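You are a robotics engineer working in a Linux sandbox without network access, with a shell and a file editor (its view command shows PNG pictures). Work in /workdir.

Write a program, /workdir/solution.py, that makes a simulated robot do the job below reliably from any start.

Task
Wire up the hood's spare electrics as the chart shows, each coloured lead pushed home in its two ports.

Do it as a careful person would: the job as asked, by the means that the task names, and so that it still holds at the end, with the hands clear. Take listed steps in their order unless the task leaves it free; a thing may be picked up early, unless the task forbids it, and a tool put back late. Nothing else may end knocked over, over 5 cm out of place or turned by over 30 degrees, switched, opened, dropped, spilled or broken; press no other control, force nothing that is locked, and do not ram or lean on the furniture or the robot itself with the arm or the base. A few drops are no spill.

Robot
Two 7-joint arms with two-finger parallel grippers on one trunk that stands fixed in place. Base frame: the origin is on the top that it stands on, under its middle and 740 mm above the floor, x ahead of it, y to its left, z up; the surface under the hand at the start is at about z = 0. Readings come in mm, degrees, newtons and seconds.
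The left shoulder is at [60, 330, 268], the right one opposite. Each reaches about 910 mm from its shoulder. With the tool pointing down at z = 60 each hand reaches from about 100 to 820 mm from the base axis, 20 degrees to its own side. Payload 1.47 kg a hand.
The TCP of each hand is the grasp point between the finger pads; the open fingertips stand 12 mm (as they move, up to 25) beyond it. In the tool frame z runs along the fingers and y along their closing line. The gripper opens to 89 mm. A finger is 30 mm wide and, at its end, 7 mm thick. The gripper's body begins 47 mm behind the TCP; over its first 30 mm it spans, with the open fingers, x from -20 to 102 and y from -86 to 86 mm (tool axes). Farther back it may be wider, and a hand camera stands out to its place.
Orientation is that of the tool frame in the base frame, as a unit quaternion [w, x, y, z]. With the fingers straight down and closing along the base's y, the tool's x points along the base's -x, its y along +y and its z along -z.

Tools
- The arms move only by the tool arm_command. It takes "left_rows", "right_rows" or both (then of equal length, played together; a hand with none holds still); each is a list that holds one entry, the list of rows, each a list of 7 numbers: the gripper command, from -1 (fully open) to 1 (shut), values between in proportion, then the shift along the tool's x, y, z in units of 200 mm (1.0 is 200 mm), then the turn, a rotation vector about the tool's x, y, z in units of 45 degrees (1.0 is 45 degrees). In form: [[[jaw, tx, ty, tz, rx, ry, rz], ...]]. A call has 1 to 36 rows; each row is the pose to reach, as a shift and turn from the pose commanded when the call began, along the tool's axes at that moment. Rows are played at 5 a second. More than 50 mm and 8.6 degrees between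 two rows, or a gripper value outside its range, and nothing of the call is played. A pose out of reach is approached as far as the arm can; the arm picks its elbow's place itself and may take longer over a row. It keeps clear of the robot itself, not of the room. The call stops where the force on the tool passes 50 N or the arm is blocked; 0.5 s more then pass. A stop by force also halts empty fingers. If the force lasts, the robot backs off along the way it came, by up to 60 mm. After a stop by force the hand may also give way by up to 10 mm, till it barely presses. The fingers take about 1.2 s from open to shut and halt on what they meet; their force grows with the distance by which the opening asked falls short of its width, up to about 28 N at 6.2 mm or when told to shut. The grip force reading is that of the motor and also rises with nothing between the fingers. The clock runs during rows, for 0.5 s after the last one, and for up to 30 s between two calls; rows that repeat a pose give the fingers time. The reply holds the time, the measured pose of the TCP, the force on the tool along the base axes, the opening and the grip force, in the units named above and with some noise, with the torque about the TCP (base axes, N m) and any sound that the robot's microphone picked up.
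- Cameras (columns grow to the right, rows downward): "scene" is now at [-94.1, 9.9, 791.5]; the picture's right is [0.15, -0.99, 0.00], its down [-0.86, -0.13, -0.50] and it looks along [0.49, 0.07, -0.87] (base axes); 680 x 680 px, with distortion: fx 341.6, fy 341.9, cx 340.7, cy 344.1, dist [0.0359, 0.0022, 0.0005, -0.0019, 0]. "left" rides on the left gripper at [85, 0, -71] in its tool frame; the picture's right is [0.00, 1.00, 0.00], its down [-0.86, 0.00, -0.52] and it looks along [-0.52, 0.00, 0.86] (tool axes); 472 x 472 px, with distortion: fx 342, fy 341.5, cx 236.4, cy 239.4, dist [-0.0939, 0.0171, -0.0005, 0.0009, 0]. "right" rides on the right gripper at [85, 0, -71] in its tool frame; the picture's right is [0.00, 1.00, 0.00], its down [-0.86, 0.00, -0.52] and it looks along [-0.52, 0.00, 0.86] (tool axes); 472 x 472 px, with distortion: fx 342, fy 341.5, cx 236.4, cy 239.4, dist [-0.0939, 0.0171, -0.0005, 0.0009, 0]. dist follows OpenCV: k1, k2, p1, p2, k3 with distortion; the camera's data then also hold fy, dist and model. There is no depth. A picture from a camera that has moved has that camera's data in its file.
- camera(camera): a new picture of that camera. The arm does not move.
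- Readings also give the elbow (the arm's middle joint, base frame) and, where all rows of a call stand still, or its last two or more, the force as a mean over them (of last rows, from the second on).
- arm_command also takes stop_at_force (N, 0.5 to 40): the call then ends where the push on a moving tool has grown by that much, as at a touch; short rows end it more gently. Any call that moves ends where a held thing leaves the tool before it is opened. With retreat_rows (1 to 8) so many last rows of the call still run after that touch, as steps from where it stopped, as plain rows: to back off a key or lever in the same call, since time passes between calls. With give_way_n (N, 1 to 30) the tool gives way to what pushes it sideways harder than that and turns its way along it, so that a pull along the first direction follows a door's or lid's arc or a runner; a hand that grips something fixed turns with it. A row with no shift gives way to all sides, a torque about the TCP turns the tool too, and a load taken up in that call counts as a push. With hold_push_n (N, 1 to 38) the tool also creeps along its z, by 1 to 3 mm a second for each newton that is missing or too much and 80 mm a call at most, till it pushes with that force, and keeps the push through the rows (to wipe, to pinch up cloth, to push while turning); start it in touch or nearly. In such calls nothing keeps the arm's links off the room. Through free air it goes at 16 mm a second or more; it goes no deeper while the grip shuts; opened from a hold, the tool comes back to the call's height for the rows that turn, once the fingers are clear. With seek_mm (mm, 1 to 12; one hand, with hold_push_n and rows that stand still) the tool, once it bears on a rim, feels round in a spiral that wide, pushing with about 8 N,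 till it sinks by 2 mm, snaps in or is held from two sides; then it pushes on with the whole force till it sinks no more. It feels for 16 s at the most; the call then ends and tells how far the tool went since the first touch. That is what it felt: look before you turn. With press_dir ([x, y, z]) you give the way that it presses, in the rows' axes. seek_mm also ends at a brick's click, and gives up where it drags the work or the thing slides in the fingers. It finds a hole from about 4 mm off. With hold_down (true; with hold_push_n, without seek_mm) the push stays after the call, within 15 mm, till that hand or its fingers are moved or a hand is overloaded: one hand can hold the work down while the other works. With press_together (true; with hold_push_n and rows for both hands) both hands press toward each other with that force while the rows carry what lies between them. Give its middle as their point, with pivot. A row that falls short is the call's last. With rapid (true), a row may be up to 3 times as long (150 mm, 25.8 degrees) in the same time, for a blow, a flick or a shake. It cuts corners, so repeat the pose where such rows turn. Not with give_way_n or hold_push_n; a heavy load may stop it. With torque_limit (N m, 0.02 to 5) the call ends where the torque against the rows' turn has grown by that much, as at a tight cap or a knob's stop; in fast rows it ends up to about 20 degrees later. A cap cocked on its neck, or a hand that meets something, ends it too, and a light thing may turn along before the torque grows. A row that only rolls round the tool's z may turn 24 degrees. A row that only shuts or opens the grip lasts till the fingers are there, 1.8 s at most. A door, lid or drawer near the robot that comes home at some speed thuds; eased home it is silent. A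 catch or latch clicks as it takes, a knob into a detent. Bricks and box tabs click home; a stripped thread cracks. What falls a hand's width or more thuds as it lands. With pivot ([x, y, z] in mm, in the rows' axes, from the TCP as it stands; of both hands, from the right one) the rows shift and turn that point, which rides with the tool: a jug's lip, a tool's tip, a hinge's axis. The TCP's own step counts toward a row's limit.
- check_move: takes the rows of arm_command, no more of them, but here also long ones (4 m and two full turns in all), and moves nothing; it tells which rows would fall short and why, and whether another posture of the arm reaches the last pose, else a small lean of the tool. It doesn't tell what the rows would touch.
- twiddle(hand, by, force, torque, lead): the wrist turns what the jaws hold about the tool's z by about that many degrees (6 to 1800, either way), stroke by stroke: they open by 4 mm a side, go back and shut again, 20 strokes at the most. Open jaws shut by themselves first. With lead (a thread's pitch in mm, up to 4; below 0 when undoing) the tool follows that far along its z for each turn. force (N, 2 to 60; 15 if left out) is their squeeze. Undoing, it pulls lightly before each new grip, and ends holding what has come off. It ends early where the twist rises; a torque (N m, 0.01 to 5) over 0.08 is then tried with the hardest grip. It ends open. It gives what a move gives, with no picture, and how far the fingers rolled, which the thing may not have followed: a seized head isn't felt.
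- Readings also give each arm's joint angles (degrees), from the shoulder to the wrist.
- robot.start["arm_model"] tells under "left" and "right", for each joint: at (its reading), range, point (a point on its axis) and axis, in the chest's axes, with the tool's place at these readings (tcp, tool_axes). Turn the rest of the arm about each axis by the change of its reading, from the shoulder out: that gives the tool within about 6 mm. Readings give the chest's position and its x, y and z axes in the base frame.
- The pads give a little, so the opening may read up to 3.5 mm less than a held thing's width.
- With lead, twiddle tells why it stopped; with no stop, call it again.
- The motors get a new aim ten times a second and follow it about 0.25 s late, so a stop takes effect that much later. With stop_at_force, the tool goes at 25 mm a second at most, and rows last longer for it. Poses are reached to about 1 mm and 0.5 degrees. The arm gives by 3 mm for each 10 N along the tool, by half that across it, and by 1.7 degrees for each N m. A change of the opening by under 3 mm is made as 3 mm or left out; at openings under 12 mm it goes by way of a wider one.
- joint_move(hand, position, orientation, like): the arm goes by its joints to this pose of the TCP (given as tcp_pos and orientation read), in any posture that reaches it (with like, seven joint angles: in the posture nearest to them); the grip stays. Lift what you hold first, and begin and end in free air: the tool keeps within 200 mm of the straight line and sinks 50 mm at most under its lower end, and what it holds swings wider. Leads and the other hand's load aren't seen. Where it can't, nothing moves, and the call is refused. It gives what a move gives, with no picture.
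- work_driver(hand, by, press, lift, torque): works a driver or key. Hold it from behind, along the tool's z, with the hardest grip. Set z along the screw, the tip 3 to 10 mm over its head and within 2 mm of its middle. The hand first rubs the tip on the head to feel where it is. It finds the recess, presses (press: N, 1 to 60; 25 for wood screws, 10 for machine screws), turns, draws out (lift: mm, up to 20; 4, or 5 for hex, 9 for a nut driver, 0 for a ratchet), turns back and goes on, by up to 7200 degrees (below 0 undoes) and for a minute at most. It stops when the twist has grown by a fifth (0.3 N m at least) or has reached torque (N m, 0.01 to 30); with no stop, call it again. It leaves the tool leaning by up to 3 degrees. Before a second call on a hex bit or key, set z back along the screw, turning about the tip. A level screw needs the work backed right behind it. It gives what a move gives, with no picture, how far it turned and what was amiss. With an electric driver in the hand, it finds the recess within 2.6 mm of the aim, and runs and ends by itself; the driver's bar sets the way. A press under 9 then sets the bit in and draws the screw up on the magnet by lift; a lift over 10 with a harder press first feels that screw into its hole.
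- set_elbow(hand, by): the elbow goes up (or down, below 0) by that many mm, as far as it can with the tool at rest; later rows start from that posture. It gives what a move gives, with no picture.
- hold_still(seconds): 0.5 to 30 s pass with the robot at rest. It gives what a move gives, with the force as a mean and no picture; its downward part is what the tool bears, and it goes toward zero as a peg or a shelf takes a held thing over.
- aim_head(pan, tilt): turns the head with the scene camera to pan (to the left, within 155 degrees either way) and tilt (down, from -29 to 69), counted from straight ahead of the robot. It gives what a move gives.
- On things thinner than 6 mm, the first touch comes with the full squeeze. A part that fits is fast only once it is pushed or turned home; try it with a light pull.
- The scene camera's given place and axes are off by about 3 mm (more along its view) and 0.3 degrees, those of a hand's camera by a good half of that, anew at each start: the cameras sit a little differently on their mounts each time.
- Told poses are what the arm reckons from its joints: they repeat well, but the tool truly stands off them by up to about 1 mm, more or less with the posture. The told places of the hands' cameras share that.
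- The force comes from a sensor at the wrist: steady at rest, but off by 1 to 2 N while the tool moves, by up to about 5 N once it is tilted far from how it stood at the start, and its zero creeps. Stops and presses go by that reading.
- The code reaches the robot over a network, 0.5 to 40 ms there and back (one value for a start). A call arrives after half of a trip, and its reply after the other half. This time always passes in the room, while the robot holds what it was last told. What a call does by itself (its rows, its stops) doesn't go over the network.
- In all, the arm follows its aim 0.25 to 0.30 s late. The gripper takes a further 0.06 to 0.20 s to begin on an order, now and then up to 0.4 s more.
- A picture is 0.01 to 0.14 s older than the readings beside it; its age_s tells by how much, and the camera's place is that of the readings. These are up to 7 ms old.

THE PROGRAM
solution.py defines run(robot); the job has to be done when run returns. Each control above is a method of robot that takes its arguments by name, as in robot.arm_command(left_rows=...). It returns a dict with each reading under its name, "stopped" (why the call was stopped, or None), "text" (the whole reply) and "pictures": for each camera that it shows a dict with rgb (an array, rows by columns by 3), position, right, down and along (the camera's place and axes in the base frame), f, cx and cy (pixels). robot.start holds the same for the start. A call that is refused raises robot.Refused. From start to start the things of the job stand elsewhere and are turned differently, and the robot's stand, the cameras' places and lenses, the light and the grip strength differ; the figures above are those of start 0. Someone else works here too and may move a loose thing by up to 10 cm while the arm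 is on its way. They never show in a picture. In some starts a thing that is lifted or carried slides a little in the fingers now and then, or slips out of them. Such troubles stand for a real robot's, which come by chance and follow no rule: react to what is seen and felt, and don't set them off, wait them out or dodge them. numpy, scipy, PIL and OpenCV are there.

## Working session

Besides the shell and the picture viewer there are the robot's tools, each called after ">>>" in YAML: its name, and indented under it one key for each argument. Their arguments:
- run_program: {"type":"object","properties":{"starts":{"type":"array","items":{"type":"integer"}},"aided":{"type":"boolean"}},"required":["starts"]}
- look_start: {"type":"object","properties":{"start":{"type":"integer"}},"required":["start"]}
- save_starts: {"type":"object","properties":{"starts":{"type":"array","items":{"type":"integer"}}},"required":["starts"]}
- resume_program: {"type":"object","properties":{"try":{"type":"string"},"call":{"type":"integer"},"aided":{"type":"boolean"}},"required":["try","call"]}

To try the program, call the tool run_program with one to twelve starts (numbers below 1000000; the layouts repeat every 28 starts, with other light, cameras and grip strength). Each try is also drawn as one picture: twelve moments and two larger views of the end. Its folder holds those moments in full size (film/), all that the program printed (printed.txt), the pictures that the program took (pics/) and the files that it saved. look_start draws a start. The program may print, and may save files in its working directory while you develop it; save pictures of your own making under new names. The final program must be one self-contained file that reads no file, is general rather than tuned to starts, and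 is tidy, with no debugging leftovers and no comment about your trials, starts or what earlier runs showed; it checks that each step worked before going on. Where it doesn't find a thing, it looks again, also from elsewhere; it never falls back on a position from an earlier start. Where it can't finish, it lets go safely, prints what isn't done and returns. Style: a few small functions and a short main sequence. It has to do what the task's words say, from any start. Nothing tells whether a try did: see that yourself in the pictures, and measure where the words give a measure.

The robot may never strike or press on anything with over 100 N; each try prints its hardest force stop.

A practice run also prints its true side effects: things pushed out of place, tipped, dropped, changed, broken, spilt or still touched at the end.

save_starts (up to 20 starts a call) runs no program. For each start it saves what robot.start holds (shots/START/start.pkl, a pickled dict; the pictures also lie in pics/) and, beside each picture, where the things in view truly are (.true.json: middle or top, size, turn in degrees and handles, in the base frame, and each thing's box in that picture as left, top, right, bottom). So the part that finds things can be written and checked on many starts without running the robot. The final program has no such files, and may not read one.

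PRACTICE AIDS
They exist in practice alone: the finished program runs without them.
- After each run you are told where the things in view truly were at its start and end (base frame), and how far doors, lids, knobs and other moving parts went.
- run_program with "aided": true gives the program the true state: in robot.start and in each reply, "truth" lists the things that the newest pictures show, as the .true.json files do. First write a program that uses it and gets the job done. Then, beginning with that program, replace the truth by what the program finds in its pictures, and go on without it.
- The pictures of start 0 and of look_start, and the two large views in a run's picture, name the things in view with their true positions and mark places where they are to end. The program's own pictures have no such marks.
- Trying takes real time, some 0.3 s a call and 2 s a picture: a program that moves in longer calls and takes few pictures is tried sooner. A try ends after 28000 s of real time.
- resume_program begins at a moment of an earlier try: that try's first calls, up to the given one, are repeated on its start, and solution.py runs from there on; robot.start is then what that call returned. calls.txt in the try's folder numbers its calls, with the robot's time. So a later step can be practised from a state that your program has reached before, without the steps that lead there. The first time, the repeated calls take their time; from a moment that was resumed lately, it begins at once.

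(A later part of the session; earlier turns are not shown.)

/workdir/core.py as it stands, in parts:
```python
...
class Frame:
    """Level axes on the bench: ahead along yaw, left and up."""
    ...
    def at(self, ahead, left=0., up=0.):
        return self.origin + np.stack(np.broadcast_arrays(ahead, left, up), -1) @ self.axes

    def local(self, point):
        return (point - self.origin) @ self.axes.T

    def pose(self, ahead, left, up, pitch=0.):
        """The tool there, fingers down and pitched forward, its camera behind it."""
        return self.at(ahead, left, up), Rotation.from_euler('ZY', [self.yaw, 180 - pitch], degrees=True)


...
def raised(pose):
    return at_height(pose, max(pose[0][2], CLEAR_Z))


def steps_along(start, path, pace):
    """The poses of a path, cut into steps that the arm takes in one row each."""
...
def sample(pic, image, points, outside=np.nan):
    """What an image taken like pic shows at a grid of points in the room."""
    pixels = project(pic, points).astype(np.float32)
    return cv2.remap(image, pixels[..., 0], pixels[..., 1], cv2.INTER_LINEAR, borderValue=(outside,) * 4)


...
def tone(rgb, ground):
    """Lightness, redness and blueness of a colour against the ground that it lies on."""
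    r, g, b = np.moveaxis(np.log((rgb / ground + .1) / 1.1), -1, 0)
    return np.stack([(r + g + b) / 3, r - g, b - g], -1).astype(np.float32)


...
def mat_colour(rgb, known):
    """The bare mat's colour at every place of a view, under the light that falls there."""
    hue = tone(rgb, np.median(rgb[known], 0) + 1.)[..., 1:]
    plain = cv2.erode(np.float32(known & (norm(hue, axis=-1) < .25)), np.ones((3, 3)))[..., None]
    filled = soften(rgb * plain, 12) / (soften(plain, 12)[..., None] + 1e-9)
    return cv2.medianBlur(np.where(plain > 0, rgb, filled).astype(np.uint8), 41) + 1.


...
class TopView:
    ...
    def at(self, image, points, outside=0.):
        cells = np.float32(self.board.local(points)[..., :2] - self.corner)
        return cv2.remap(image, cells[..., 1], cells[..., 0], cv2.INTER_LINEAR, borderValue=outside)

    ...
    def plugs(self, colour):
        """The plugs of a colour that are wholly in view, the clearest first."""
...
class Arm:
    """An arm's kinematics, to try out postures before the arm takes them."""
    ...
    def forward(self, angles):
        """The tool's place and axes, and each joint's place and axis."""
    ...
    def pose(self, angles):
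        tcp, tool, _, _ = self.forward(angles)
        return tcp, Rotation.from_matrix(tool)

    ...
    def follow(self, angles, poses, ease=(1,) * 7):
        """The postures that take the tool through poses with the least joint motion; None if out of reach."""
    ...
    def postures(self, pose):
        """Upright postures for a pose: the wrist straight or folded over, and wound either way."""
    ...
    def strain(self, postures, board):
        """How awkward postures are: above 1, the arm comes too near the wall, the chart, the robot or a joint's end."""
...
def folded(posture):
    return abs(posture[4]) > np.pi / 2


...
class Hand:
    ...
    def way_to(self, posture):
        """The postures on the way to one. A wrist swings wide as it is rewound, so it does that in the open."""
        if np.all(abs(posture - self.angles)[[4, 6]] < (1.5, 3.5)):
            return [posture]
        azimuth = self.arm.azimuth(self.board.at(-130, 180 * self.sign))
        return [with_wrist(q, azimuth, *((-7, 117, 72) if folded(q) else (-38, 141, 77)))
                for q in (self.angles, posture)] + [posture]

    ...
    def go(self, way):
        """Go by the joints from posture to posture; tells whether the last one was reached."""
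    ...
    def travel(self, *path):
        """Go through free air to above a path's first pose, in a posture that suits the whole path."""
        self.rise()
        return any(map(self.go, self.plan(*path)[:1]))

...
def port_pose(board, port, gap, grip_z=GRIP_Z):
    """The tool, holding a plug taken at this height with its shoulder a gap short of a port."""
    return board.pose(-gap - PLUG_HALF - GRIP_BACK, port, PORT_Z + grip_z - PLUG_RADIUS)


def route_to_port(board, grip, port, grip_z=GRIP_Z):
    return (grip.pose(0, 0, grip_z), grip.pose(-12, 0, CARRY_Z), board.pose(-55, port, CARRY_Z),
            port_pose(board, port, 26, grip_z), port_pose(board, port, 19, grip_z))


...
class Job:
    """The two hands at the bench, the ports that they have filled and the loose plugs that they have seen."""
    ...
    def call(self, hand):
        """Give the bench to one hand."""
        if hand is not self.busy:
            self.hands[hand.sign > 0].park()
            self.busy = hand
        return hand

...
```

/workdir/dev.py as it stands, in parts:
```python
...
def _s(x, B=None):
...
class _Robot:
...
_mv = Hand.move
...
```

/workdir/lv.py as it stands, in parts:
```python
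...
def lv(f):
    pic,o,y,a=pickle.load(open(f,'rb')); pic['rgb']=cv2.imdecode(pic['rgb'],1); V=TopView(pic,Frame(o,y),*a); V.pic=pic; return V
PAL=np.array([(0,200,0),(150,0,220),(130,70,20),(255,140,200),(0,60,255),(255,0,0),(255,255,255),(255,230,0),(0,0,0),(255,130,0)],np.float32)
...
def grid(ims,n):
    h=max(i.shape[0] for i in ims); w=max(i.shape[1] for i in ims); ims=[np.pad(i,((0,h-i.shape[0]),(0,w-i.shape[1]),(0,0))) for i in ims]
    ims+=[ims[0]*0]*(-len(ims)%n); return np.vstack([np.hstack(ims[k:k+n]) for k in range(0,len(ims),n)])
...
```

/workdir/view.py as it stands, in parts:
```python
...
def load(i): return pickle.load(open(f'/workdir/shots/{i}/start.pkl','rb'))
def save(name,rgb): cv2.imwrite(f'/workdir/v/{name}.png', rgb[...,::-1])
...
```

View /workdir/v/a.png

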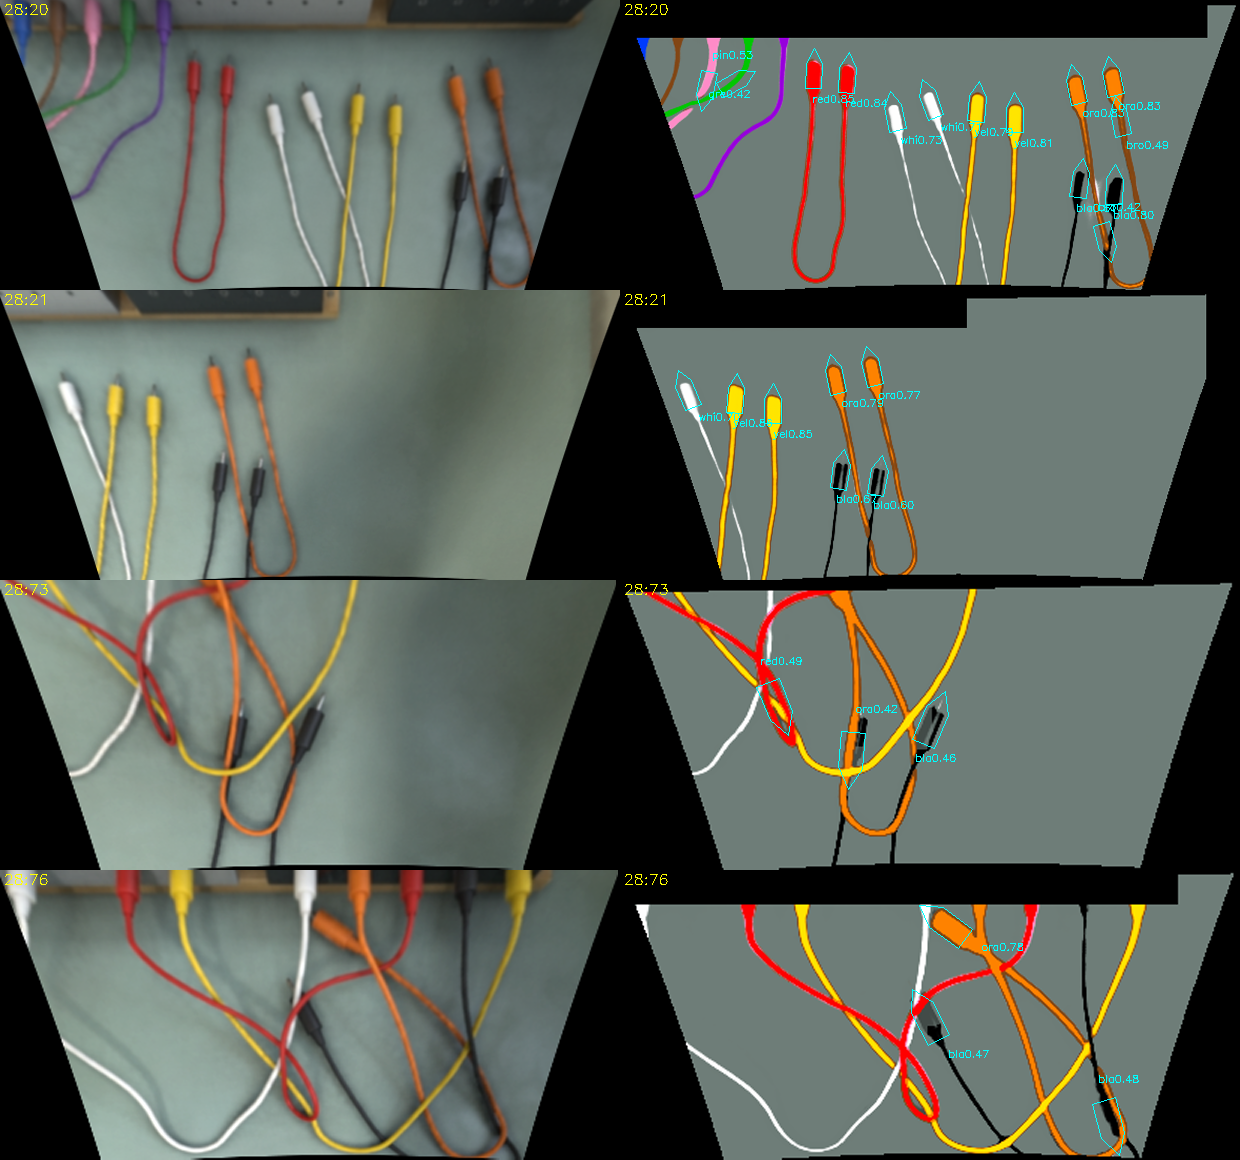

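```bash
cd /workdir && cat > t5.py <<'E'
from core import *
from view import load
import pickle,sys,time,core
BS=[Frame(*x) for x in pickle.load(open('boards.pkl','rb'))]
class R:
    Refused=Exception
    def __init__(s,i): s.start=load(i)
def rev(path,p): return [(x,r*Rotation.from_euler('z',180,degrees=True)*Rotation.from_euler('y',p,degrees=True)) for x,r in path]
def ok(h,path,flip):
    top=raised(path[0])
    for q in h.arm.postures(top):
        if folded(q) and not flip: continue
        al=h.arm.follow(q,steps_along(top,[*path,raised(path[-1])],45))
        if al and h.arm.strain(al,h.board)<1: return True
    return False
B0=Frame((0,0),0); print(rev([B0.pose(0,0,0)],15)[0][1].apply((102,0,-47)),rev([B0.pose(0,0,0)],-15)[0][1].apply((102,0,-47)))
for i in map(int,sys.argv[1:]):
    core.find_board=lambda r:BS[i]
    J=Job(R(i)); B=J.board; print(i,B.origin.round(),[B.local(h.arm.base).round() for h in J.hands])
    for a in (-50,-130,-210):
      for mode in 'fr':
        row=''
        for v in range(420,-421,-120):
            for y in (135,90,45,0,-45,-90,-135):
                port=(300 if v>150 else 45) if v>0 else (-265 if v<-150 else -75)
                path=route_to_port(B,Frame(B.at(a,v),B.yaw+y),port)
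                if mode=='r': path=rev(path,15)
                f=[ok(h,path,mode=='f') for h in J.hands]
                row+='.LRB'[f[0]+2*f[1]]
            row+=' '
        print('  %4d'%a,mode,row,flush=True)
E
(timeout 560 python t5.py 6 1 > /tmp/a1.txt &) ; timeout 560 python t5.py 18 8 > /tmp/a2.txt; sleep 5; cat /tmp/a1.txt /tmp/a2.txt
```

```text
[8.63599392e+01 1.05760423e-14 7.17980564e+01] [1.10688929e+02 1.35554843e-14 1.89989712e+01]
6 [461.  61.   0.] [array([-400.,  270.,  268.]), array([-402., -390.,  268.])]
   -50 f LLLLLLL LLLLLLL LLLLLLL LLLBBBB BBBBBBB BBBBRRR BBBBBRR RRRRRRR 
   -50 r LLLLLLL LLLLLLL LLLLLLL RBBBBBL RBBBBBL RBBBBBL RRBBBBB RRRRRRR 
  -130 f LLLLLLL LLLLLLL LLLLLLL LLBBBBB BBBBBBB BBBBBRR BBBBBRR RRRRRRR 
  -130 r LLLLLL. LLLLLLL LLLLLLL RBBBBBL BBBBBBB RBBBBBL RBBBBBB RRRRBBR 
  -210 f LLLLLLL LL..LLL LLLLLLL LLBBBBB BBBBBBB BBBBBRR LLLLL.. ....... 
  -210 r LLLLLL. LL...LL .LL..LL RBBBBBL RBBBBBL RBLLBBL .LLLLLL ....LLL 
1 [420. -36.   0.] [array([-358.,  367.,  268.]), array([-361., -293.,  268.])]
   -50 f LLLLLLL LLBBBBB LLLBBBB BBBBBBB BBBBBBB BBBBBRR RRRRRRR RRRRRRR 
   -50 r LLLLLLL BBBBBLL RBBBBBL RBBBBBL RBBBBBL RBBBBBB RRRBBBR RRRRRRR 
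  -130 f LLLLLLL LLBBBBB LLBBBBB BBBBBBB BBBBBBB BBBBBRR BBBBBRR RRRRRRR 
  -130 r LBB.LLL BBBRRBL RBBBBBL RBBBBBL RBBBBBL RBBBBBL RRRLLBB .RRRRRR 
  -210 f ....... ..R..RR LLBBBBB BBBBBBB BBBBBBB LL.LL.. LL..... ....... 
  -210 r RR..... .RR.... RBBBRBL RBBBBBL RBBBBBB ..LLLLL .....LL ....... 
[8.63599392e+01 1.05760423e-14 7.17980564e+01] [1.10688929e+02 1.35554843e-14 1.89989712e+01]
18 [ 465. -191.    0.] [array([-399.,  526.,  268.]), array([-407., -134.,  268.])]
   -50 f LLLBBBB LLLBBBB LLBBBBB BBBBRRR BBBBBRR RRRRRRR RRRRRRR RRRRRRR 
   -50 r BBBBBLL RBBBBBL RBBBBBL RBBBBBL RRBBBBB RRRRRRR RRRRRRR .RRRRRR 
  -130 f LLBBBBB LLLBBBB LLLBBBB BBBBBRR BBBBBRR RRRRRRR RRRRRRR RRRRRRR 
  -130 r BBBBBBL RBBBBBL BBBBBBB RBBBBBL RBBBBBB RRRRRRR .RRRRRR .RRRRRR 
  -210 f LLBBBBB LLBBBBB LLLBBBB BBBBBRR BBBBBRR RRRRRRR RRRRRRR RRRRRRR 
  -210 r RBBRRRL RBBBBBL RBBBBBL RBBBBBL RBLLBBB RR...RR .RRRRRR RRRRRRR 
8 [390. -11.   0.] [array([  8., 474., 268.]), array([-459.,    7.,  268.])]
   -50 f ....... ..RRR.. ...RRRR BBBBBBB BBBBBBB RRRRRRR RRRRRRR RRRR... 
   -50 r ....... RRRR.R. RRRRRRR RRBBBBB RRBBBBB RRRRRRR .RRRRRR .RRRRRR 
  -130 f ....... ...RRRR ...RRRR BBBBBBB BBBBBBB RRRRRRR RRRRRRR RRRRRRR 
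  -130 r ....... RRR.... RRRRRR. RRBBBBB RRBBBBB .RRRRRR .RRRRRR .RRRRRR 
  -210 f ....... ....... ...R.RR BBBBBBB BBBBBBR RRRRRRR RRRRRRR RRRRRRR 
  -210 r ....... ....... RRRRRR. RRRBBBB RRBBBBB .RRRRRR .RRRRRR .RRRRRR 
```

```bash
cd /workdir && grep -n -B4 -A3 'ELBOW#145' runs/012_start31/log.txt | cut -c1-260; grep -n -B3 -A2 '#690 ' runs/011_start6/log.txt | cut -c1-300; python - <<'E'
from view import load
import numpy as np
s=load(0); m=s['arm_model']['left']
for k in m: print(k,np.round(m[k],2).tolist())
E
grep -h 'ELBOW' runs/012_*/log.txt | awk '{print $3}' | sort -n | tail -12 | tr '\n' ' '
```

```text
168-   #143 t264 L joint [-209.0, 412.4, 169.6] y77 w21.7 F[0, 0, 0] j[-61, 1, 1, 71, -101] el425 
169-   #144 t264 L arm_c2 [-208.1, 411.5, 81.3] y77 w21.7 F[0, 1, 0] j[-49, 3, 3, 48, -102] el421 
170-ELBOW#144 off 32
171-   #145 t270 L arm_c14 [-208.4, 411.9, 28.5] y77 w21.7 F[0, 1, 0] j[-60, -76, -75, 61, -56] el642 
172:ELBOW#145 off 348
173-   #146 t271 L arm_c1 [-208.4, 411.9, 28.5] y77 w12.1 F[0, 1, 0] j[-60, -76, -75, 61, -56] el642 
174-< grasp left ([-208.2, 412.2, 28.5] y77) 6.00 = True
175-   #147 t276 L arm_c23 [-38.0, 14.9, 63.8] y-0 w12.1 F[0, 1, 0] j[-53, -112, -56, 63, -97] el405 
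791-   #688 t1134 R arm_c7 [-180.7, -293.0, 25.6] y7 w21.7 F[0, 0, 1] j[-16, -1, -1, 21, -163] el-404 
792-   #689 t1136 R arm_c1 [-180.8, -293.1, 25.5] y7 w2.8 F[0, 0, 1] j[-16, -1, -1, 21, -163] el-404 
793-< grasp right F(-181,-293 y7) 3.20 = True
794:   #690 t1138 R arm_c15 [-179.4, -294.6, 25.1] y7 w2.8 F[0, 0, 1] j[-48, -81, -72, 50, -116] el-605 the right forearm leant on something, up to 34 N | stops so far: 1 | stopped in row 2 (right hand): the arm was blocked (forearm on something outside); the commanded pose is now t
795-   #691 t1139 R arm_c1 [-179.4, -294.8, 25.3] y7 w21.7 F[0, 0, 0] j[-48, -81, -72, 50, -116] el-605 stops so far: 1
796-   #692 t1141 R arm_c4 [-175.6, -295.0, 52.5] y8 w21.7 F[0, 0, 1] j[-52, -72, -65, 56, -120] el-617 the right forearm leant on something, up to 309 N | hardest press of base, trunk or arm so far: 308 N | stops so far: 2 | stopped in row 3 (right hand): the arm was blocked (forearm on something o
at [63.0, -40.31, -24.47, 122.44, -15.66, 95.08, -137.67]
range [[-175.0, 175.0], [-116.0, 118.0], [-175.0, 175.0], [-3.0, 181.0], [-175.0, 175.0], [-95.0, 178.0], [-175.0, 175.0]]
point [[60.0, 330.0, 0.0], [60.0, 330.0, 0.0], [-26.0, 498.9, 223.5], [9.9, 476.3, 254.4], [270.8, 265.8, 358.9], [270.8, 265.8, 358.9], [326.9, 214.6, 261.8]]
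axis [[0.0, 0.0, -1.0], [0.89, 0.45, 0.0], [0.29, -0.58, -0.76], [0.67, 0.69, -0.27], [-0.73, 0.67, -0.09], [0.68, 0.74, 0.0], [-0.0, -0.0, 1.0]]
41 41 42 43 43 46 46 51 54 58 66 348 Traceback (most recent call last):
  File "<stdin>", line 4, in <module>
    return _wrapfunc(a, 'round', decimals=decimals, out=out)
    return _wrapit(obj, method, *args, **kwds)
    result = getattr(arr, method)(*args, **kwds)
numpy._core._exceptions._UFuncOutputCastingError: Cannot cast ufunc 'multiply' output from dtype('float64') to dtype('bool') with casting rule 'same_kind'
```

```bash
cd /workdir && python - <<'E'
from core import *
from view import *
import json,pickle,glob
BS=[Frame(*x) for x in pickle.load(open('boards.pkl','rb'))]
ims=[]
for i in (8,36):
    s=load(i); p=s['pictures']['scene']; B=BS[8]
    a,v=np.mgrid[150:-550:-1.25,700:-500:-1.25]
    ims.append(sample(p,p['rgb'],B.at(a,v,3),0))
    t=json.load(open(f'shots/{i}/pics/000_scene.true.json')); t=t['things'] if isinstance(t,dict) else t
    for x in t:
        if 'plug' in x['name']: print(x['name'],B.local(np.array(x.get('middle'))).round(),x.get('turn'),end='; ')
    print()
save('a',np.vstack([ims[0],cv2.resize(load(8)['pictures']['scene']['rgb'][80:480],(960,565))]))
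s=load(6); A=Arm(s['arm_model']['left'],s['chest position']); B=BS[6]
for r in (100,130,160,190,220,250,280):
    out=[]
    for z in (25,92,170):
        pose=Frame(A.base+(r,0,0),60).pose(0,0,z)
        out.append([(int(folded(q)),*np.degrees(q[[1,3,5]]).round().astype(int).tolist()) for q in A.postures(pose)][:2])
    print(r,out)
E
```

```text
Traceback (most recent call last):
  File "<stdin>", line 12, in <module>
  File "/workdir/core.py", line 67, in local
    return (point - self.origin) @ self.axes.T
            ~~~~~~^~~~~~~~~~~~~
TypeError: unsupported operand type(s) for -: 'NoneType' and 'float'
```

View /workdir/v/a.png

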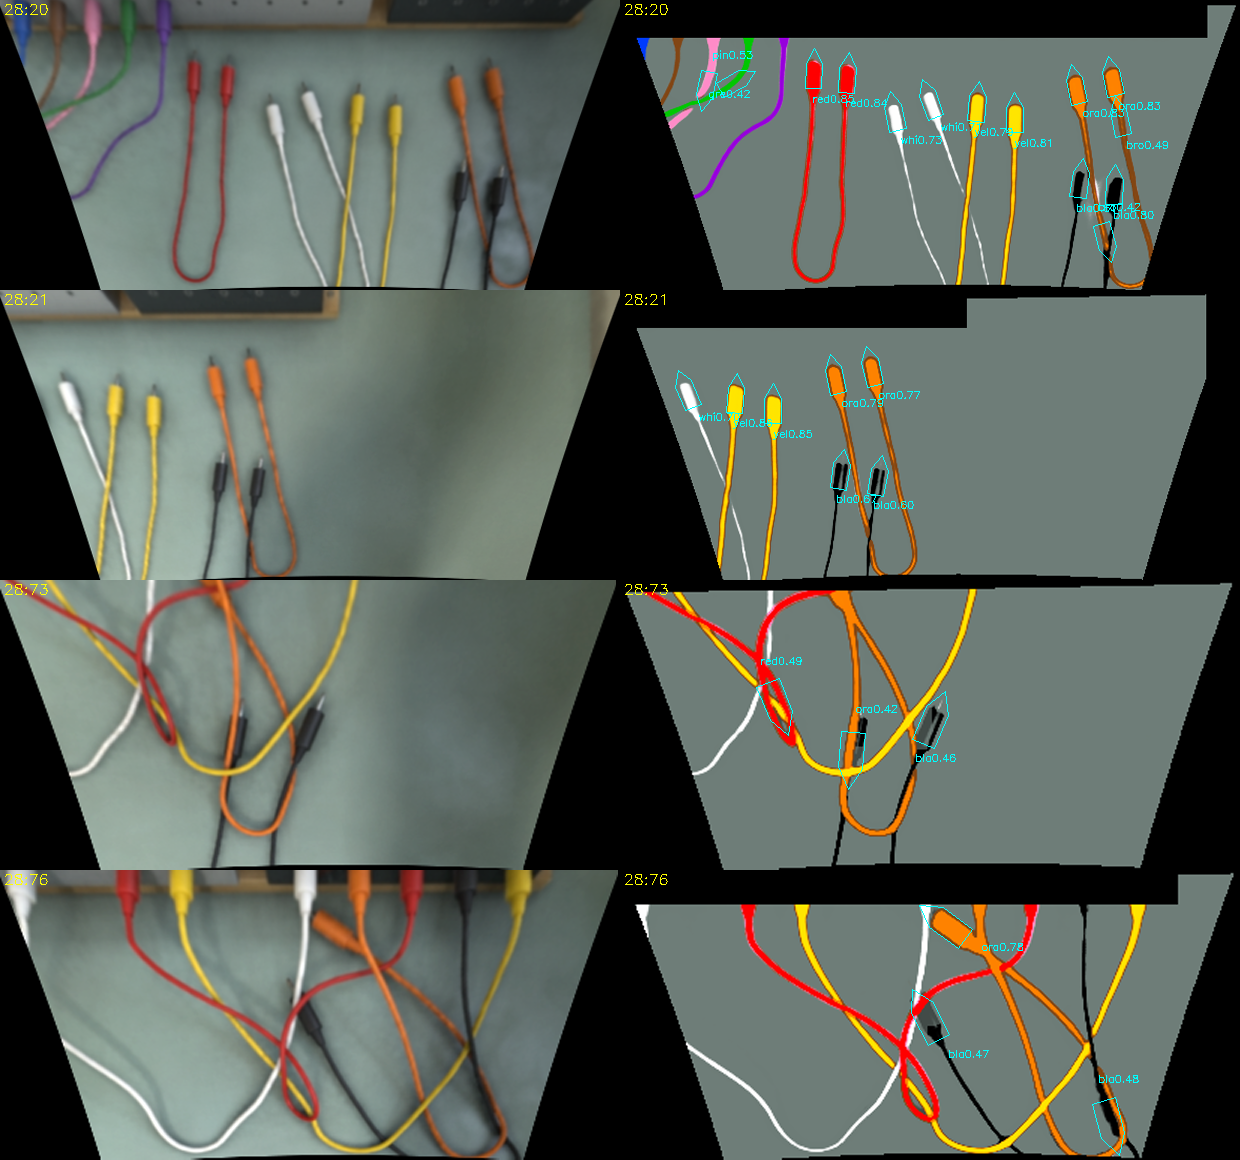

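```bash
cd /workdir && python - <<'E'
from core import *
from view import *
import json,pickle,glob
BS=[Frame(*x) for x in pickle.load(open('boards.pkl','rb'))]
s=load(8); p=s['pictures']['scene']; B=BS[8]
a,v=np.mgrid[150:-450:-1.25,700:-500:-1.25]
im=sample(p,p['rgb'],B.at(a,v,3),0)
t=json.load(open(f'shots/8/pics/000_scene.true.json')); print(str(t)[:500])
save('a',np.vstack([im,cv2.resize(p['rgb'][100:440],(960,480))]))
s=load(6); A=Arm(s['arm_model']['left'],s['chest position']); B=BS[6]
for r in (100,130,160,190,220,250,280):
    out=[]
    for z in (25,92,170):
        pose=Frame(A.base+(r,0,0),60).pose(0,0,z)
        out.append([(int(folded(q)),*np.degrees(q[[1,3,5]]).round().astype(int).tolist()) for q in A.postures(pose)][:2])
    print(r,out)
E
```

```text
{'time_s': 0.0, 'things': [{'name': 'green lead', 'centre': [-46.0, 159.0, 2.0], 'corners': [[-107.0, 109.0, 2.0], [39.0, 188.0, 6.0], [21.0, 219.0, 6.0], [-121.0, 131.0, 2.0]], 'top_z': 6.0, 'box': [239, 417, 291, 483]}, {'name': 'green plug', 'centre': [41.0, 231.0, 6.0], 'size': [12.0, 12.0, 50.0], 'yaw': 120.0, 'tilt': 90, 'foot_top_z': [0.0, 12.0], 'box': [229, 412, 241, 428]}, {'name': 'green plug', 'centre': [59.0, 200.0, 6.0], 'size': [12.0, 12.0, 50.0], 'yaw': 120.0, 'tilt': 90, 'foot_t
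100 [[(1, 20, 176, -24), (1, 20, 176, -24)], [(1, -32, 170, -42), (1, -32, 170, -42)], [(0, -114, 174, 119), (1, -43, 162, -61)]]
130 [[(1, -8, 167, -21), (1, -8, 167, -21)], [(1, -24, 165, -39), (1, -24, 165, -39)], [(0, -108, 172, 114), (1, -37, 158, -58)]]
160 [[(1, -3, 161, -21), (1, -3, 161, -21)], [(0, 118, 178, 119), (1, -18, 160, -38)], [(0, -78, 173, 84), (1, -29, 153, -56)]]
190 [[(1, 104, 178, 104), (1, 3, 155, -22)], [(0, 97, 174, 99), (1, -12, 154, -37)], [(0, -63, 171, 72), (1, -22, 148, -54)]]
220 [[(0, 69, 172, 70), (1, 7, 150, -24)], [(0, 53, 173, 58), (1, -6, 148, -37)], [(0, -52, 167, 65), (1, -15, 142, -53)]]
250 [[(0, -14, 173, 21), (1, 11, 143, -26)], [(0, -32, 171, 41), (1, 4, 142, -38)], [(0, -43, 163, 61), (1, -11, 137, -53)]]
280 [[(0, -8, 167, 20), (1, 16, 137, -28)], [(0, -24, 165, 39), (1, 7, 136, -39)], [(0, -35, 158, 57), (1, 9, 131, -53)]]
```

View /workdir/v/a.png

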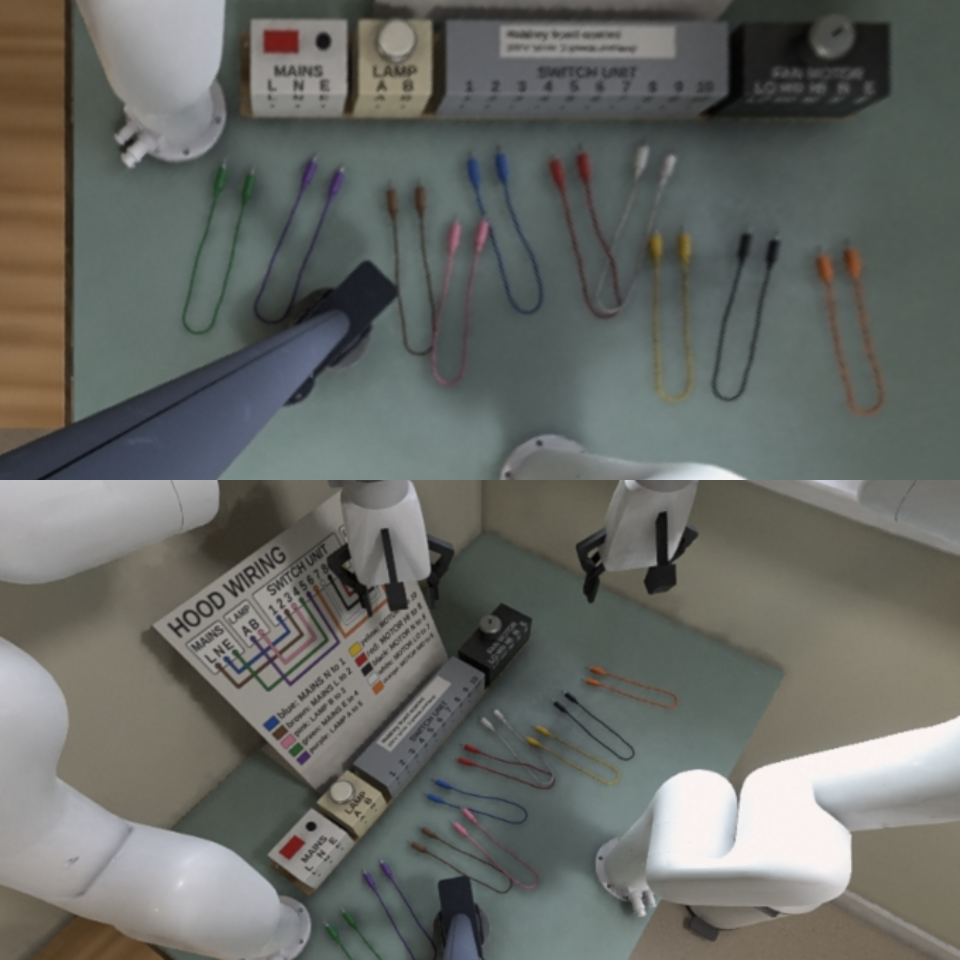

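```bash
cd /workdir && cat > exp.py <<'E'

def _q(h): return np.degrees(h.angles).round().astype(int).tolist()
def _try(h, *path):
    guess = h.arm.follow(h.angles, steps_along(h.aim, path, 45))
    ok = _mv(h, *path, pace=20)
    el = h.board.local(h.arm.forward(h.angles)[2][3]).round()
    print(h.side[0], _s(path[-1]), 'ok' if ok else 'SHORT ' + _s(h.pose[0]) + h.text[-170:].replace('\n', '|'), _q(h), el.tolist(), 'pred', np.degrees(guess[-1][[2, 3]]).round().tolist() if guess else None)
    return ok
def run(robot):
    robot = _Robot(robot); job = Job(robot); B = job.board; L, R = job.hands
    if abs(B.yaw) > 20:
        job.call(R).travel(B.pose(-60, 150, 170))
        for path in ([B.pose(-55, 300, 170), B.pose(-55, 300, 92), port_pose(B, 300, 22)], [B.pose(-55, 360, 92), port_pose(B, 360, 22)], [port_pose(B, 360, 16)],
                     [B.pose(-60, 360, 92), Frame(B.at(-92, 392), B.yaw - 15).pose(0, 0, 92)], [Frame(B.at(-92, 392), B.yaw - 15).pose(0, 0, 48)],
                     [Frame(B.at(-82, 427), B.yaw - 15).pose(0, 0, 48)], [Frame(B.at(-130, 430), B.yaw - 15).pose(0, 0, 48)], [Frame(B.at(-130, 430), B.yaw + 40).pose(0, 0, 48)], [Frame(B.at(-130, 430), B.yaw + 40).pose(0, 0, 170)], [B.pose(-60, 150, 170)]):
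            _try(R, *path)
        job.call(L)
        for q in L.arm.postures(B.pose(-70, 260, 170)):
            if folded(q) and q[6] * 0 == 0:
                print('L go', np.degrees(q).round().tolist(), L.go(L.way_to(q)))
                for path in ([B.pose(-55, 300, 92), port_pose(B, 300, 22)], [B.pose(-55, 360, 92), port_pose(B, 360, 22)], [port_pose(B, 360, 16)],
                     [B.pose(-60, 360, 92), Frame(B.at(-92, 392), B.yaw - 15).pose(0, 0, 92)], [Frame(B.at(-92, 392), B.yaw - 15).pose(0, 0, 48)],
                     [Frame(B.at(-82, 427), B.yaw - 15).pose(0, 0, 48)], [Frame(B.at(-130, 430), B.yaw - 15).pose(0, 0, 48)], [Frame(B.at(-130, 430), B.yaw - 15).pose(0, 0, 170)], [B.pose(-70, 260, 170)]):
                    _try(L, *path)
                break
    else:
        job.call(L); base = B.local(L.arm.base)
        for yaw in (50, 100, -60):
            def at(r, z): return Frame(B.at(base[0] + r, base[1] - 20), B.yaw + yaw).pose(0, 0, z)
            qs = sorted((q for q in L.arm.postures(at(260, 170)) if folded(q)), key=lambda q: abs(q[6]))
            print('yaw', yaw, L.go(L.way_to(qs[0])), _q(L))
            for r, z in ((260, 50), (220, 50), (190, 50), (160, 50), (135, 50), (115, 50), (260, 50), (260, 170)):
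                _try(L, at(r, z))
E
cat core.py dev.py exp.py > solution.py
```

```text
(no output)
```

>>> run_program:
  starts: [8,6]

```text
start 8: the program ran to its end; ended at 48 s after 27 calls; force stops 0; side effects: none; picture: runs/013_start8/film.png
truly, at the start (base frame, mm): green lead middle [-46.0, 159.0, 2.0]; green plug middle [41.0, 231.0, 6.0], turned 120.0 degrees; green plug middle [59.0, 200.0, 6.0], turned 120.0 degrees; purple lead middle [30.0, 98.0, 2.0]; purple plug middle [125.0, 159.0, 6.0], turned 114.0 degrees; purple plug middle [139.0, 126.0, 6.0], turned 114.0 degrees; brown lead middle [116.0, -37.0, 2.0]; brown plug middle [173.0, 61.0, 6.0], turned 141.0 degrees; brown plug middle [200.0, 38.0, 6.0], turned 138.0 degrees; pink lead middle [121.0, -101.0, 3.0]; pink plug middle [197.0, -24.0, 6.0], turned 127.0 degrees; pink plug middle [224.0, -46.0, 6.0], turned 123.0 degrees; blue lead middle [234.0, -91.0, 2.0]; blue plug middle [271.0, 17.0, 6.0], turned 146.0 degrees; blue plug middle [301.0, -4.0, 6.0], turned 146.0 degrees; red lead middle [304.0, -163.0, 3.0]
truly, at the end (base frame, mm): green lead middle [-46.0, 159.0, 2.0]; green plug middle [41.0, 231.0, 6.0], turned 120.0 degrees; green plug middle [59.0, 200.0, 6.0], turned 120.0 degrees; purple lead middle [30.0, 98.0, 2.0]; purple plug middle [125.0, 159.0, 6.0], turned 114.0 degrees; purple plug middle [139.0, 126.0, 6.0], turned 114.0 degrees; brown lead middle [116.0, -37.0, 2.0]; brown plug middle [173.0, 61.0, 6.0], turned 141.0 degrees; brown plug middle [200.0, 38.0, 6.0], turned 138.0 degrees; pink lead middle [121.0, -101.0, 3.0]; pink plug middle [197.0, -24.0, 6.0], turned 127.0 degrees; pink plug middle [224.0, -46.0,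 6.0], turned 123.0 degrees; blue lead middle [234.0, -91.0, 2.0]; blue plug middle [271.0, 17.0, 6.0], turned 146.0 degrees; blue plug middle [301.0, -4.0, 6.0], turned 146.0 degrees; red lead middle [304.0, -163.0, 3.0]
, 136.8] turn about the tool's z of: [0.0, -10.0]|chest position: [0.1, -0.2, 267.9]|chest axes: [[1.0, 0.0, 0.0], [0.0, 1.0, 0.0], [0.0, 0.0, 1.0]]|head pan, tilt: [-10.1, 68.8] [97, 45, -27, 71, -160, -68, 23] [-291.0, 180.0, 442.0] pred [-29.0, 43.0]
r ([-130.0, 430.0, 48.0] y-15) SHORT [-55.3, 313.7, 136.8] turn about the tool's z of: [0.0, -10.0]|chest position: [0.1, -0.2, 267.9]|chest axes: [[1.0, 0.0, 0.0], [0.0, 1.0, 0.0], [0.0, 0.0, 1.0]]|head pan, tilt: [-10.1, 68.8] [97, 45, -27, 71, -160, -68, 23] [-291.0, 180.0, 442.0] pred [-29.0, 63.0]
r ([-130.0, 430.0, 48.0] y40) SHORT [-55.2, 313.6, 136.8] turn about the tool's z of: [0.0, -10.0]|chest position: [0.1, -0.2, 267.9]|chest axes: [[1.0, 0.0, 0.0], [0.0, 1.0, 0.0], [0.0, 0.0, 1.0]]|head pan, tilt: [-10.1, 68.8] [97, 45, -27, 71, -160, -68, 23] [-291.0, 180.0, 442.0] pred [-16.0, 62.0]
r ([-130.0, 430.0, 170.0] y40) SHORT [-55.3, 313.7, 136.8] turn about the tool's z of: [0.0, -10.0]|chest position: [0.1, -0.2, 267.9]|chest axes: [[1.0, 0.0, 0.0], [0.0, 1.0, 0.0], [0.0, 0.0, 1.0]]|head pan, tilt: [-10.1, 68.8] [97, 45, -27, 71, -160, -68, 23] [-291.0, 180.0, 442.0] pred [-18.0, 51.0]
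r ([-60.0, 150.0, 170.0] y0) ok [88, 26, -32, 97, -165, -62, 6] [-318.0, 100.0, 513.0] pred [-31.0, 97.0]
L go [87.0, -14.0, -18.0, 141.0, 175.0, -52.0, 117.0] True
l ([-41.0, 300.0, 64.5] y0) ok [84, -8, -22, 156, 174, -31, 113] [17.0, 455.0, 565.0] pred [-23.0, 157.0]
l ([-41.0, 360.0, 64.5] y0) ok [86, -20, -13, 167, 172, -32, 126] [50.0, 504.0, 561.0] pred [-13.0, 168.0]
l ([-35.0, 360.0, 64.5] y0) ok [85, -20, -14, 168, 171, -32, 125] [53.0, 507.0, 560.0] pred [-14.0, 168.0]
l ([-92.0, 392.0, 92.0] y-15) ok [109, -24, -9, 165, 174, -39, 135] [76.0, 499.0, 557.0] pred [-8.0, 165.0]
l ([-92.0, 392.0, 48.0] y-15) ok [108, -14, -10, 167, 175, -27, 134] [31.0, 475.0, 565.0] pred [-10.0, 167.0]
l ([-82.0, 427.0, 48.0] y-15) SHORT [-90.9, 395.4, 47.9] turn about the tool's z of: [0.0, -40.0]|chest position: [0.1, -0.2, 267.9]|chest axes: [[1.0, 0.0, 0.0], [0.0, 1.0, 0.0], [0.0, 0.0, 1.0]]|head pan, tilt: [-10.1, 68.8] [108, -15, -9, 168, 175, -27, 134] [33.0, 477.0, 564.0] pred [-7.0, 172.0]
l ([-130.0, 430.0, 48.0] y-15) ok [128, -11, -9, 164, 176, -27, 153] [12.0, 466.0, 565.0] pred [-12.0, 164.0]
l ([-130.0, 430.0, 170.0] y-15) ok [129, -32, -8, 156, 175, -56, 156] [117.0, 478.0, 545.0] pred [-8.0, 156.0]
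l ([-70.0, 260.0, 170.0] y0) ok [119, -20, -44, 142, 163, -54, 132] [78.0, 456.0, 556.0] pred [-44.0, 142.0]

start 6: the program ran to its end; ended at 59 s after 32 calls; force stops 0; side effects: none; picture: runs/013_start6/film.png
truly, at the start (base frame, mm): green lead middle [217.0, 410.0, 3.0]; green plug middle [330.0, 417.0, 6.0], turned 85.0 degrees; green plug middle [326.0, 382.0, 6.0], turned 83.0 degrees; purple lead middle [308.0, 374.0, 2.0]; purple plug middle [414.0, 414.0, 6.0], turned 101.0 degrees; purple plug middle [421.0, 379.0, 6.0], turned 101.0 degrees; brown lead middle [233.0, 270.0, 2.0]; brown plug middle [344.0, 295.0, 6.0], turned 94.0 degrees; brown plug middle [346.0, 259.0, 6.0], turned 94.0 degrees; pink lead middle [256.0, 209.0, 2.0]; pink plug middle [368.0, 215.0, 6.0], turned 84.0 degrees; pink plug middle [365.0, 179.0, 6.0], turned 84.0 degrees; blue lead middle [254.0, 130.0, 2.0]; blue plug middle [366.0, 116.0, 6.0], turned 74.0 degrees; blue plug middle [356.0, 81.0, 6.0], turned 74.0 degrees; red lead middle [311.0, 1.0, 2.0]
truly, at the end (base frame, mm): green lead middle [217.0, 410.0, 3.0]; green plug middle [330.0, 417.0, 6.0], turned 85.0 degrees; green plug middle [326.0, 382.0, 6.0], turned 83.0 degrees; purple lead middle [308.0, 374.0, 2.0]; purple plug middle [414.0, 414.0, 6.0], turned 101.0 degrees; purple plug middle [421.0, 379.0, 6.0], turned 101.0 degrees; brown lead middle [233.0, 270.0, 2.0]; brown plug middle [344.0, 295.0, 6.0], turned 94.0 degrees; brown plug middle [346.0, 259.0, 6.0], turned 94.0 degrees; pink lead middle [256.0, 209.0, 2.0]; pink plug middle [368.0, 215.0, 6.0], turned 84.0 degrees; pink plug middle [365.0, 179.0, 6.0], turned 84.0 degrees; blue lead middle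 [254.0, 130.0, 2.0]; blue plug middle [366.0, 116.0, 6.0], turned 74.0 degrees; blue plug middle [356.0, 81.0, 6.0], turned 74.0 degrees; red lead middle [311.0, 1.0, 2.0]
0.4, 250.0, 50.0] y50) ok [-118, -16, 114, 143, -153, -33, 24] [-311.0, 203.0, 544.0] pred [114.0, 143.0]
l ([-140.4, 250.0, 170.0] y50) ok [-75, -22, 65, 136, -156, -56, 24] [-378.0, 170.0, 547.0] pred [61.0, 135.0]
yaw 100 True [-38, -9, 38, 135, -173, -52, 96]
l ([-140.4, 250.0, 50.0] y100) ok [-120, -16, 115, 142, -153, -34, 74] [-309.0, 205.0, 544.0] pred [115.0, 142.0]
l ([-180.4, 250.0, 50.0] y100) ok [-99, -10, 96, 150, -159, -30, 79] [-340.0, 220.0, 555.0] pred [103.0, 149.0]
l ([-210.4, 250.0, 50.0] y100) ok [-75, -13, 71, 156, -156, -30, 74] [-365.0, 211.0, 558.0] pred [66.0, 156.0]
l ([-240.4, 250.0, 50.0] y100) ok [-60, -17, 54, 163, -152, -31, 68] [-393.0, 198.0, 557.0] pred [54.0, 163.0]
l ([-265.4, 250.0, 50.0] y100) SHORT [-240.5, 249.4, 49.9] a turn about the tool's z of: [80.0, 0.0]|chest position: [-0.0, -0.1, 267.9]|chest axes: [[1.0, 0.0, 0.0], [0.0, 1.0, 0.0], [0.0, 0.0, 1.0]]|head pan, tilt: [9.4, 61.3] [-60, -17, 54, 163, -152, -31, 68] [-393.0, 199.0, 557.0] pred [45.0, 168.0]
l ([-285.4, 250.0, 50.0] y100) SHORT [-261.0, 250.2, 49.7]w a turn about the tool's z of: [0.0, 0.0]|chest position: [-0.0, -0.1, 267.9]|chest axes: [[1.0, 0.0, 0.0], [0.0, 1.0, 0.0], [0.0, 0.0, 1.0]]|head pan, tilt: [9.4, 61.3] [-44, -18, 40, 166, -157, -30, 74] [-414.0, 211.0, 559.0] pred [40.0, 172.0]
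l ([-140.4, 250.0, 50.0] y100) ok [-118, -16, 114, 143, -153, -34, 73] [-310.0, 203.0, 543.0] pred [114.0, 143.0]
l ([-140.4, 250.0, 170.0] y100) ok [-76, -24, 66, 136, -154, -57, 73] [-377.0, 163.0, 545.0] pred [61.0, 135.0]
yaw -60 True [44, -9, -36, 135, 174, -52, -48]
l ([-140.4, 250.0, 50.0] y-60) ok [128, -16, -115, 142, 153, -34, -25] [-299.0, 322.0, 543.0] pred [-115.0, 143.0]
l ([-180.4, 250.0, 50.0] y-60) ok [109, -10, -96, 150, 159, -30, -29] [-332.0, 308.0, 555.0] pred [-103.0, 149.0]
l ([-210.4, 250.0, 50.0] y-60) ok [86, -12, -70, 156, 156, -30, -24] [-355.0, 319.0, 558.0] pred [-66.0, 156.0]
l ([-240.4, 250.0, 50.0] y-60) ok [73, -17, -54, 163, 152, -30, -15] [-377.0, 338.0, 557.0] pred [-52.0, 163.0]
l ([-265.4, 250.0, 50.0] y-60) ok [67, -22, -44, 168, 150, -31, -8] [-395.0, 353.0, 554.0] pred [-44.0, 168.0]
l ([-285.4, 250.0, 50.0] y-60) ok [66, -24, -40, 171, 150, -32, -6] [-404.0, 360.0, 552.0] pred [-37.0, 172.0]
l ([-140.4, 250.0, 50.0] y-60) ok [122, -23, -106, 142, 142, -37, -13] [-290.0, 350.0, 532.0] pred [-114.0, 143.0]
l ([-140.4, 250.0, 170.0] y-60) ok [88, -23, -69, 135, 154, -57, -24] [-355.0, 369.0, 545.0] pred [-64.0, 136.0]
```

```bash
cd /workdir
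cat > t6.py <<'E'
from lv import *
import re
ims=[]; 
for d in sorted(glob.glob('runs/012_*')):
    cur=None; n=0
    for l in open(d+'/log.txt'):
        m=re.match(r'> plug_in\s+(\w+)',l)
        if m: cur=m[1]
        m=re.match(r'find v(\d+) Plug\((\S+),(\S+) y(\S+) s(\S+)\)',l)
        if m and cur==sys.argv[1] and n<4:
            n+=1; V=lv(f'{d}/view{int(m[1]):03d}.pkl'); F=Frame(V.board.at(float(m[2]),float(m[3])),V.board.yaw+float(m[4]))
            a,v=np.mgrid[32:-42:-.4,22:-22:-.4]; P=F.at(a,v)
            raw=V.at(V.rgb,P); sh=np.dstack([V.at(x,P) for x in V.leads.values()])
            im=np.hstack([np.clip(raw*1.2,0,255).astype(np.uint8),(sh@PAL+(1-sh.sum(-1))[...,None]*(110,125,120)).astype(np.uint8)]).copy()
            cv2.putText(im,f'{d[-2:]}:{m[1]} {m[5]}',(2,12),0,.4,(255,255,0)); ims.append(im)
save('a',grid(ims,6))
E
python t6.py black
```

```text
(no output)
```

View /workdir/v/a.png

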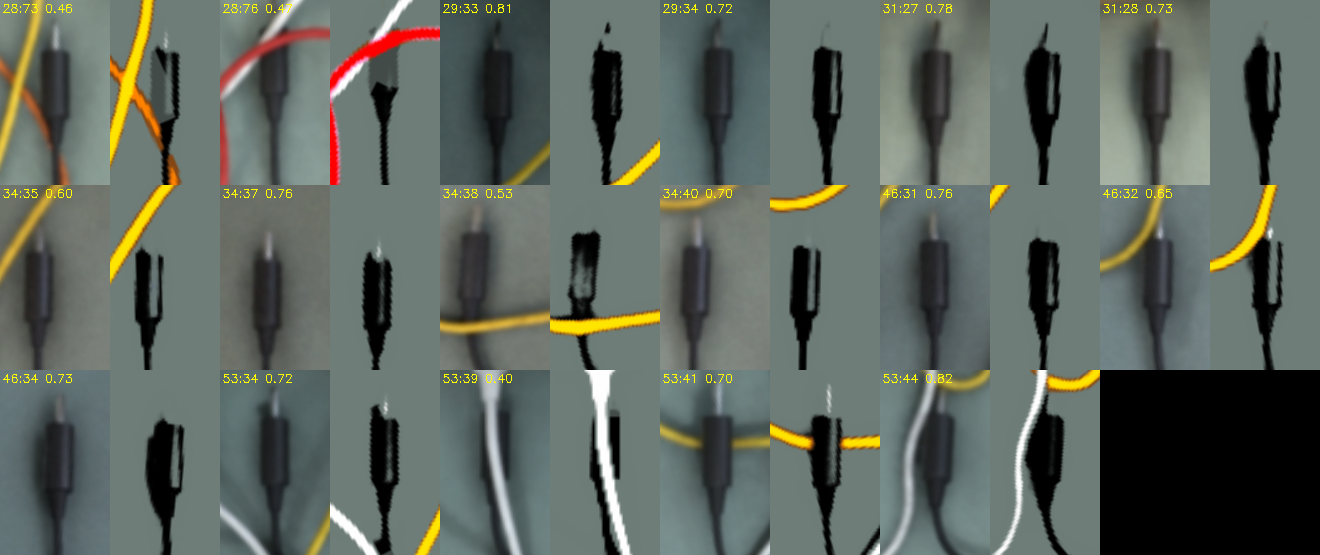

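```bash
cd /workdir && cat > t7.py <<'E'
from lv import *
import matplotlib; matplotlib.use('Agg')
E
python -c "import matplotlib" 2>&1 | tail -1; cat > t7.py <<'E'
from lv import *
np.set_printoptions(linewidth=200,precision=2,suppress=True)
for col,L in (('black','28:73 29:33 29:34 31:27 34:37 46:31 46:34 53:34'),('white','28:24 46:23 46:26')):
  for a in L.split():
    r,n=a.split(':'); V=lv(f'runs/012_start{r}/view{int(n):03d}.pkl'); p=V.plugs(col)[0]
    T=tone(V.rgb,mat_colour(V.rgb,V.known)); al,ac=np.mgrid[-8.:9,14:-11:-2.]
    pr=V.at(T,Frame(*p[:2]).at(al,ac)).mean(0)
    print(col[0],a,*[' '.join('%3.0f'%x for x in 100*pr[:,k])+' |' for k in range(3)])
E
python t7.py
```

```text
ModuleNotFoundError: No module named 'matplotlib'
b 28:73  10  -6 -21 -28 -57 -91 -77 -52 -48 -78 -23  -7  -6 |  28  32  17   6   8  12   9   5   4   2  -0  -0  -1 | -85 -53 -18  -4  -5  -3   3   9  10   5   1   0   0 |
b 29:33  14   8  -5 -31 -53 -94 -86 -81 -61 -64 -48 -11  -4 |   0  -1  -1  -2   1   9  13  12  11   9   3  -1  -2 |  -1  -1   0  -0  -1  -3  -1   1   5   6   3   2   2 |
b 29:34   0  -3 -10 -28 -47 -90 -84 -74 -45 -54 -43  -8  -1 |  -1  -0   0  -0   4   9  12  11  11   9   2  -1  -1 |   1   0  -0  -2  -3  -4  -1   3   6   7   2   2   1 |
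b 31:27   7   4 -10 -47 -63 -105 -102 -78 -45 -68 -66  -3   6 |  -0  -1  -1  -3  -1   6   9  10   8   8   3   0   0 |   0   1   2   1   2   1   4   9  11   8   1   0  -0 |
b 34:37  -3  -7 -13 -20 -45 -92 -89 -71 -52 -84 -41 -15  -7 |  -0   0   1   1   3   8   7   6   2   3   1   0  -0 |   0  -0  -0  -0  -1   2   4  12  14   8   1   1   0 |
b 46:31   5  -1 -12 -29 -51 -92 -86 -79 -52 -62 -51 -15  -6 |   0   0   1   2   4   8   9   9   8   7   2  -2  -1 |  -0  -1  -1  -2  -2   1   3   6   9   8   3   1   1 |
b 46:34  -4  -8 -17 -45 -74 -77 -97 -90 -69 -33 -61 -32 -13 |   0   0   0  -0   1   6   9  10   9  10   6   1  -1 |   0  -0  -1  -2  -4  -2   1   3   6   8   7   3   2 |
b 53:34  15  11   2 -12 -45 -95 -87 -69 -50 -77 -35  -4   1 |  -0  -0  -1  -0   2   8  10   8   8   4   1  -0  -1 |  -0  -0  -0  -0  -1   1   3   7  10   7   1   2   1 |
w 28:24 -13 -19 -30 -37   4  31  42  48  50  42   1 -12  -5 |   1   1   2   4  13  14  13  13  12  10   4  -1  -1 |  -2  -3  -3  -4  -3  -0   2   4   5   5   4   1   0 |
w 46:23  -9 -20 -39 -58   2  33  48  57  59  48  -0 -17  -6 |  -1  -1  -1   1  13  14  13  13  12  12   5  -1  -1 |  -1  -1  -1  -2  -2   1   3   4   4   5   4   1   1 |
w 46:26 -12 -21 -39 -50   9  36  48  55  55  42 -12 -15 -10 |   1   1   0   2  10  12  12  12  11  10   2  -1  -1 |  -0  -0  -1  -2  -2   1   2   3   4   3   3   1   1 |
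```

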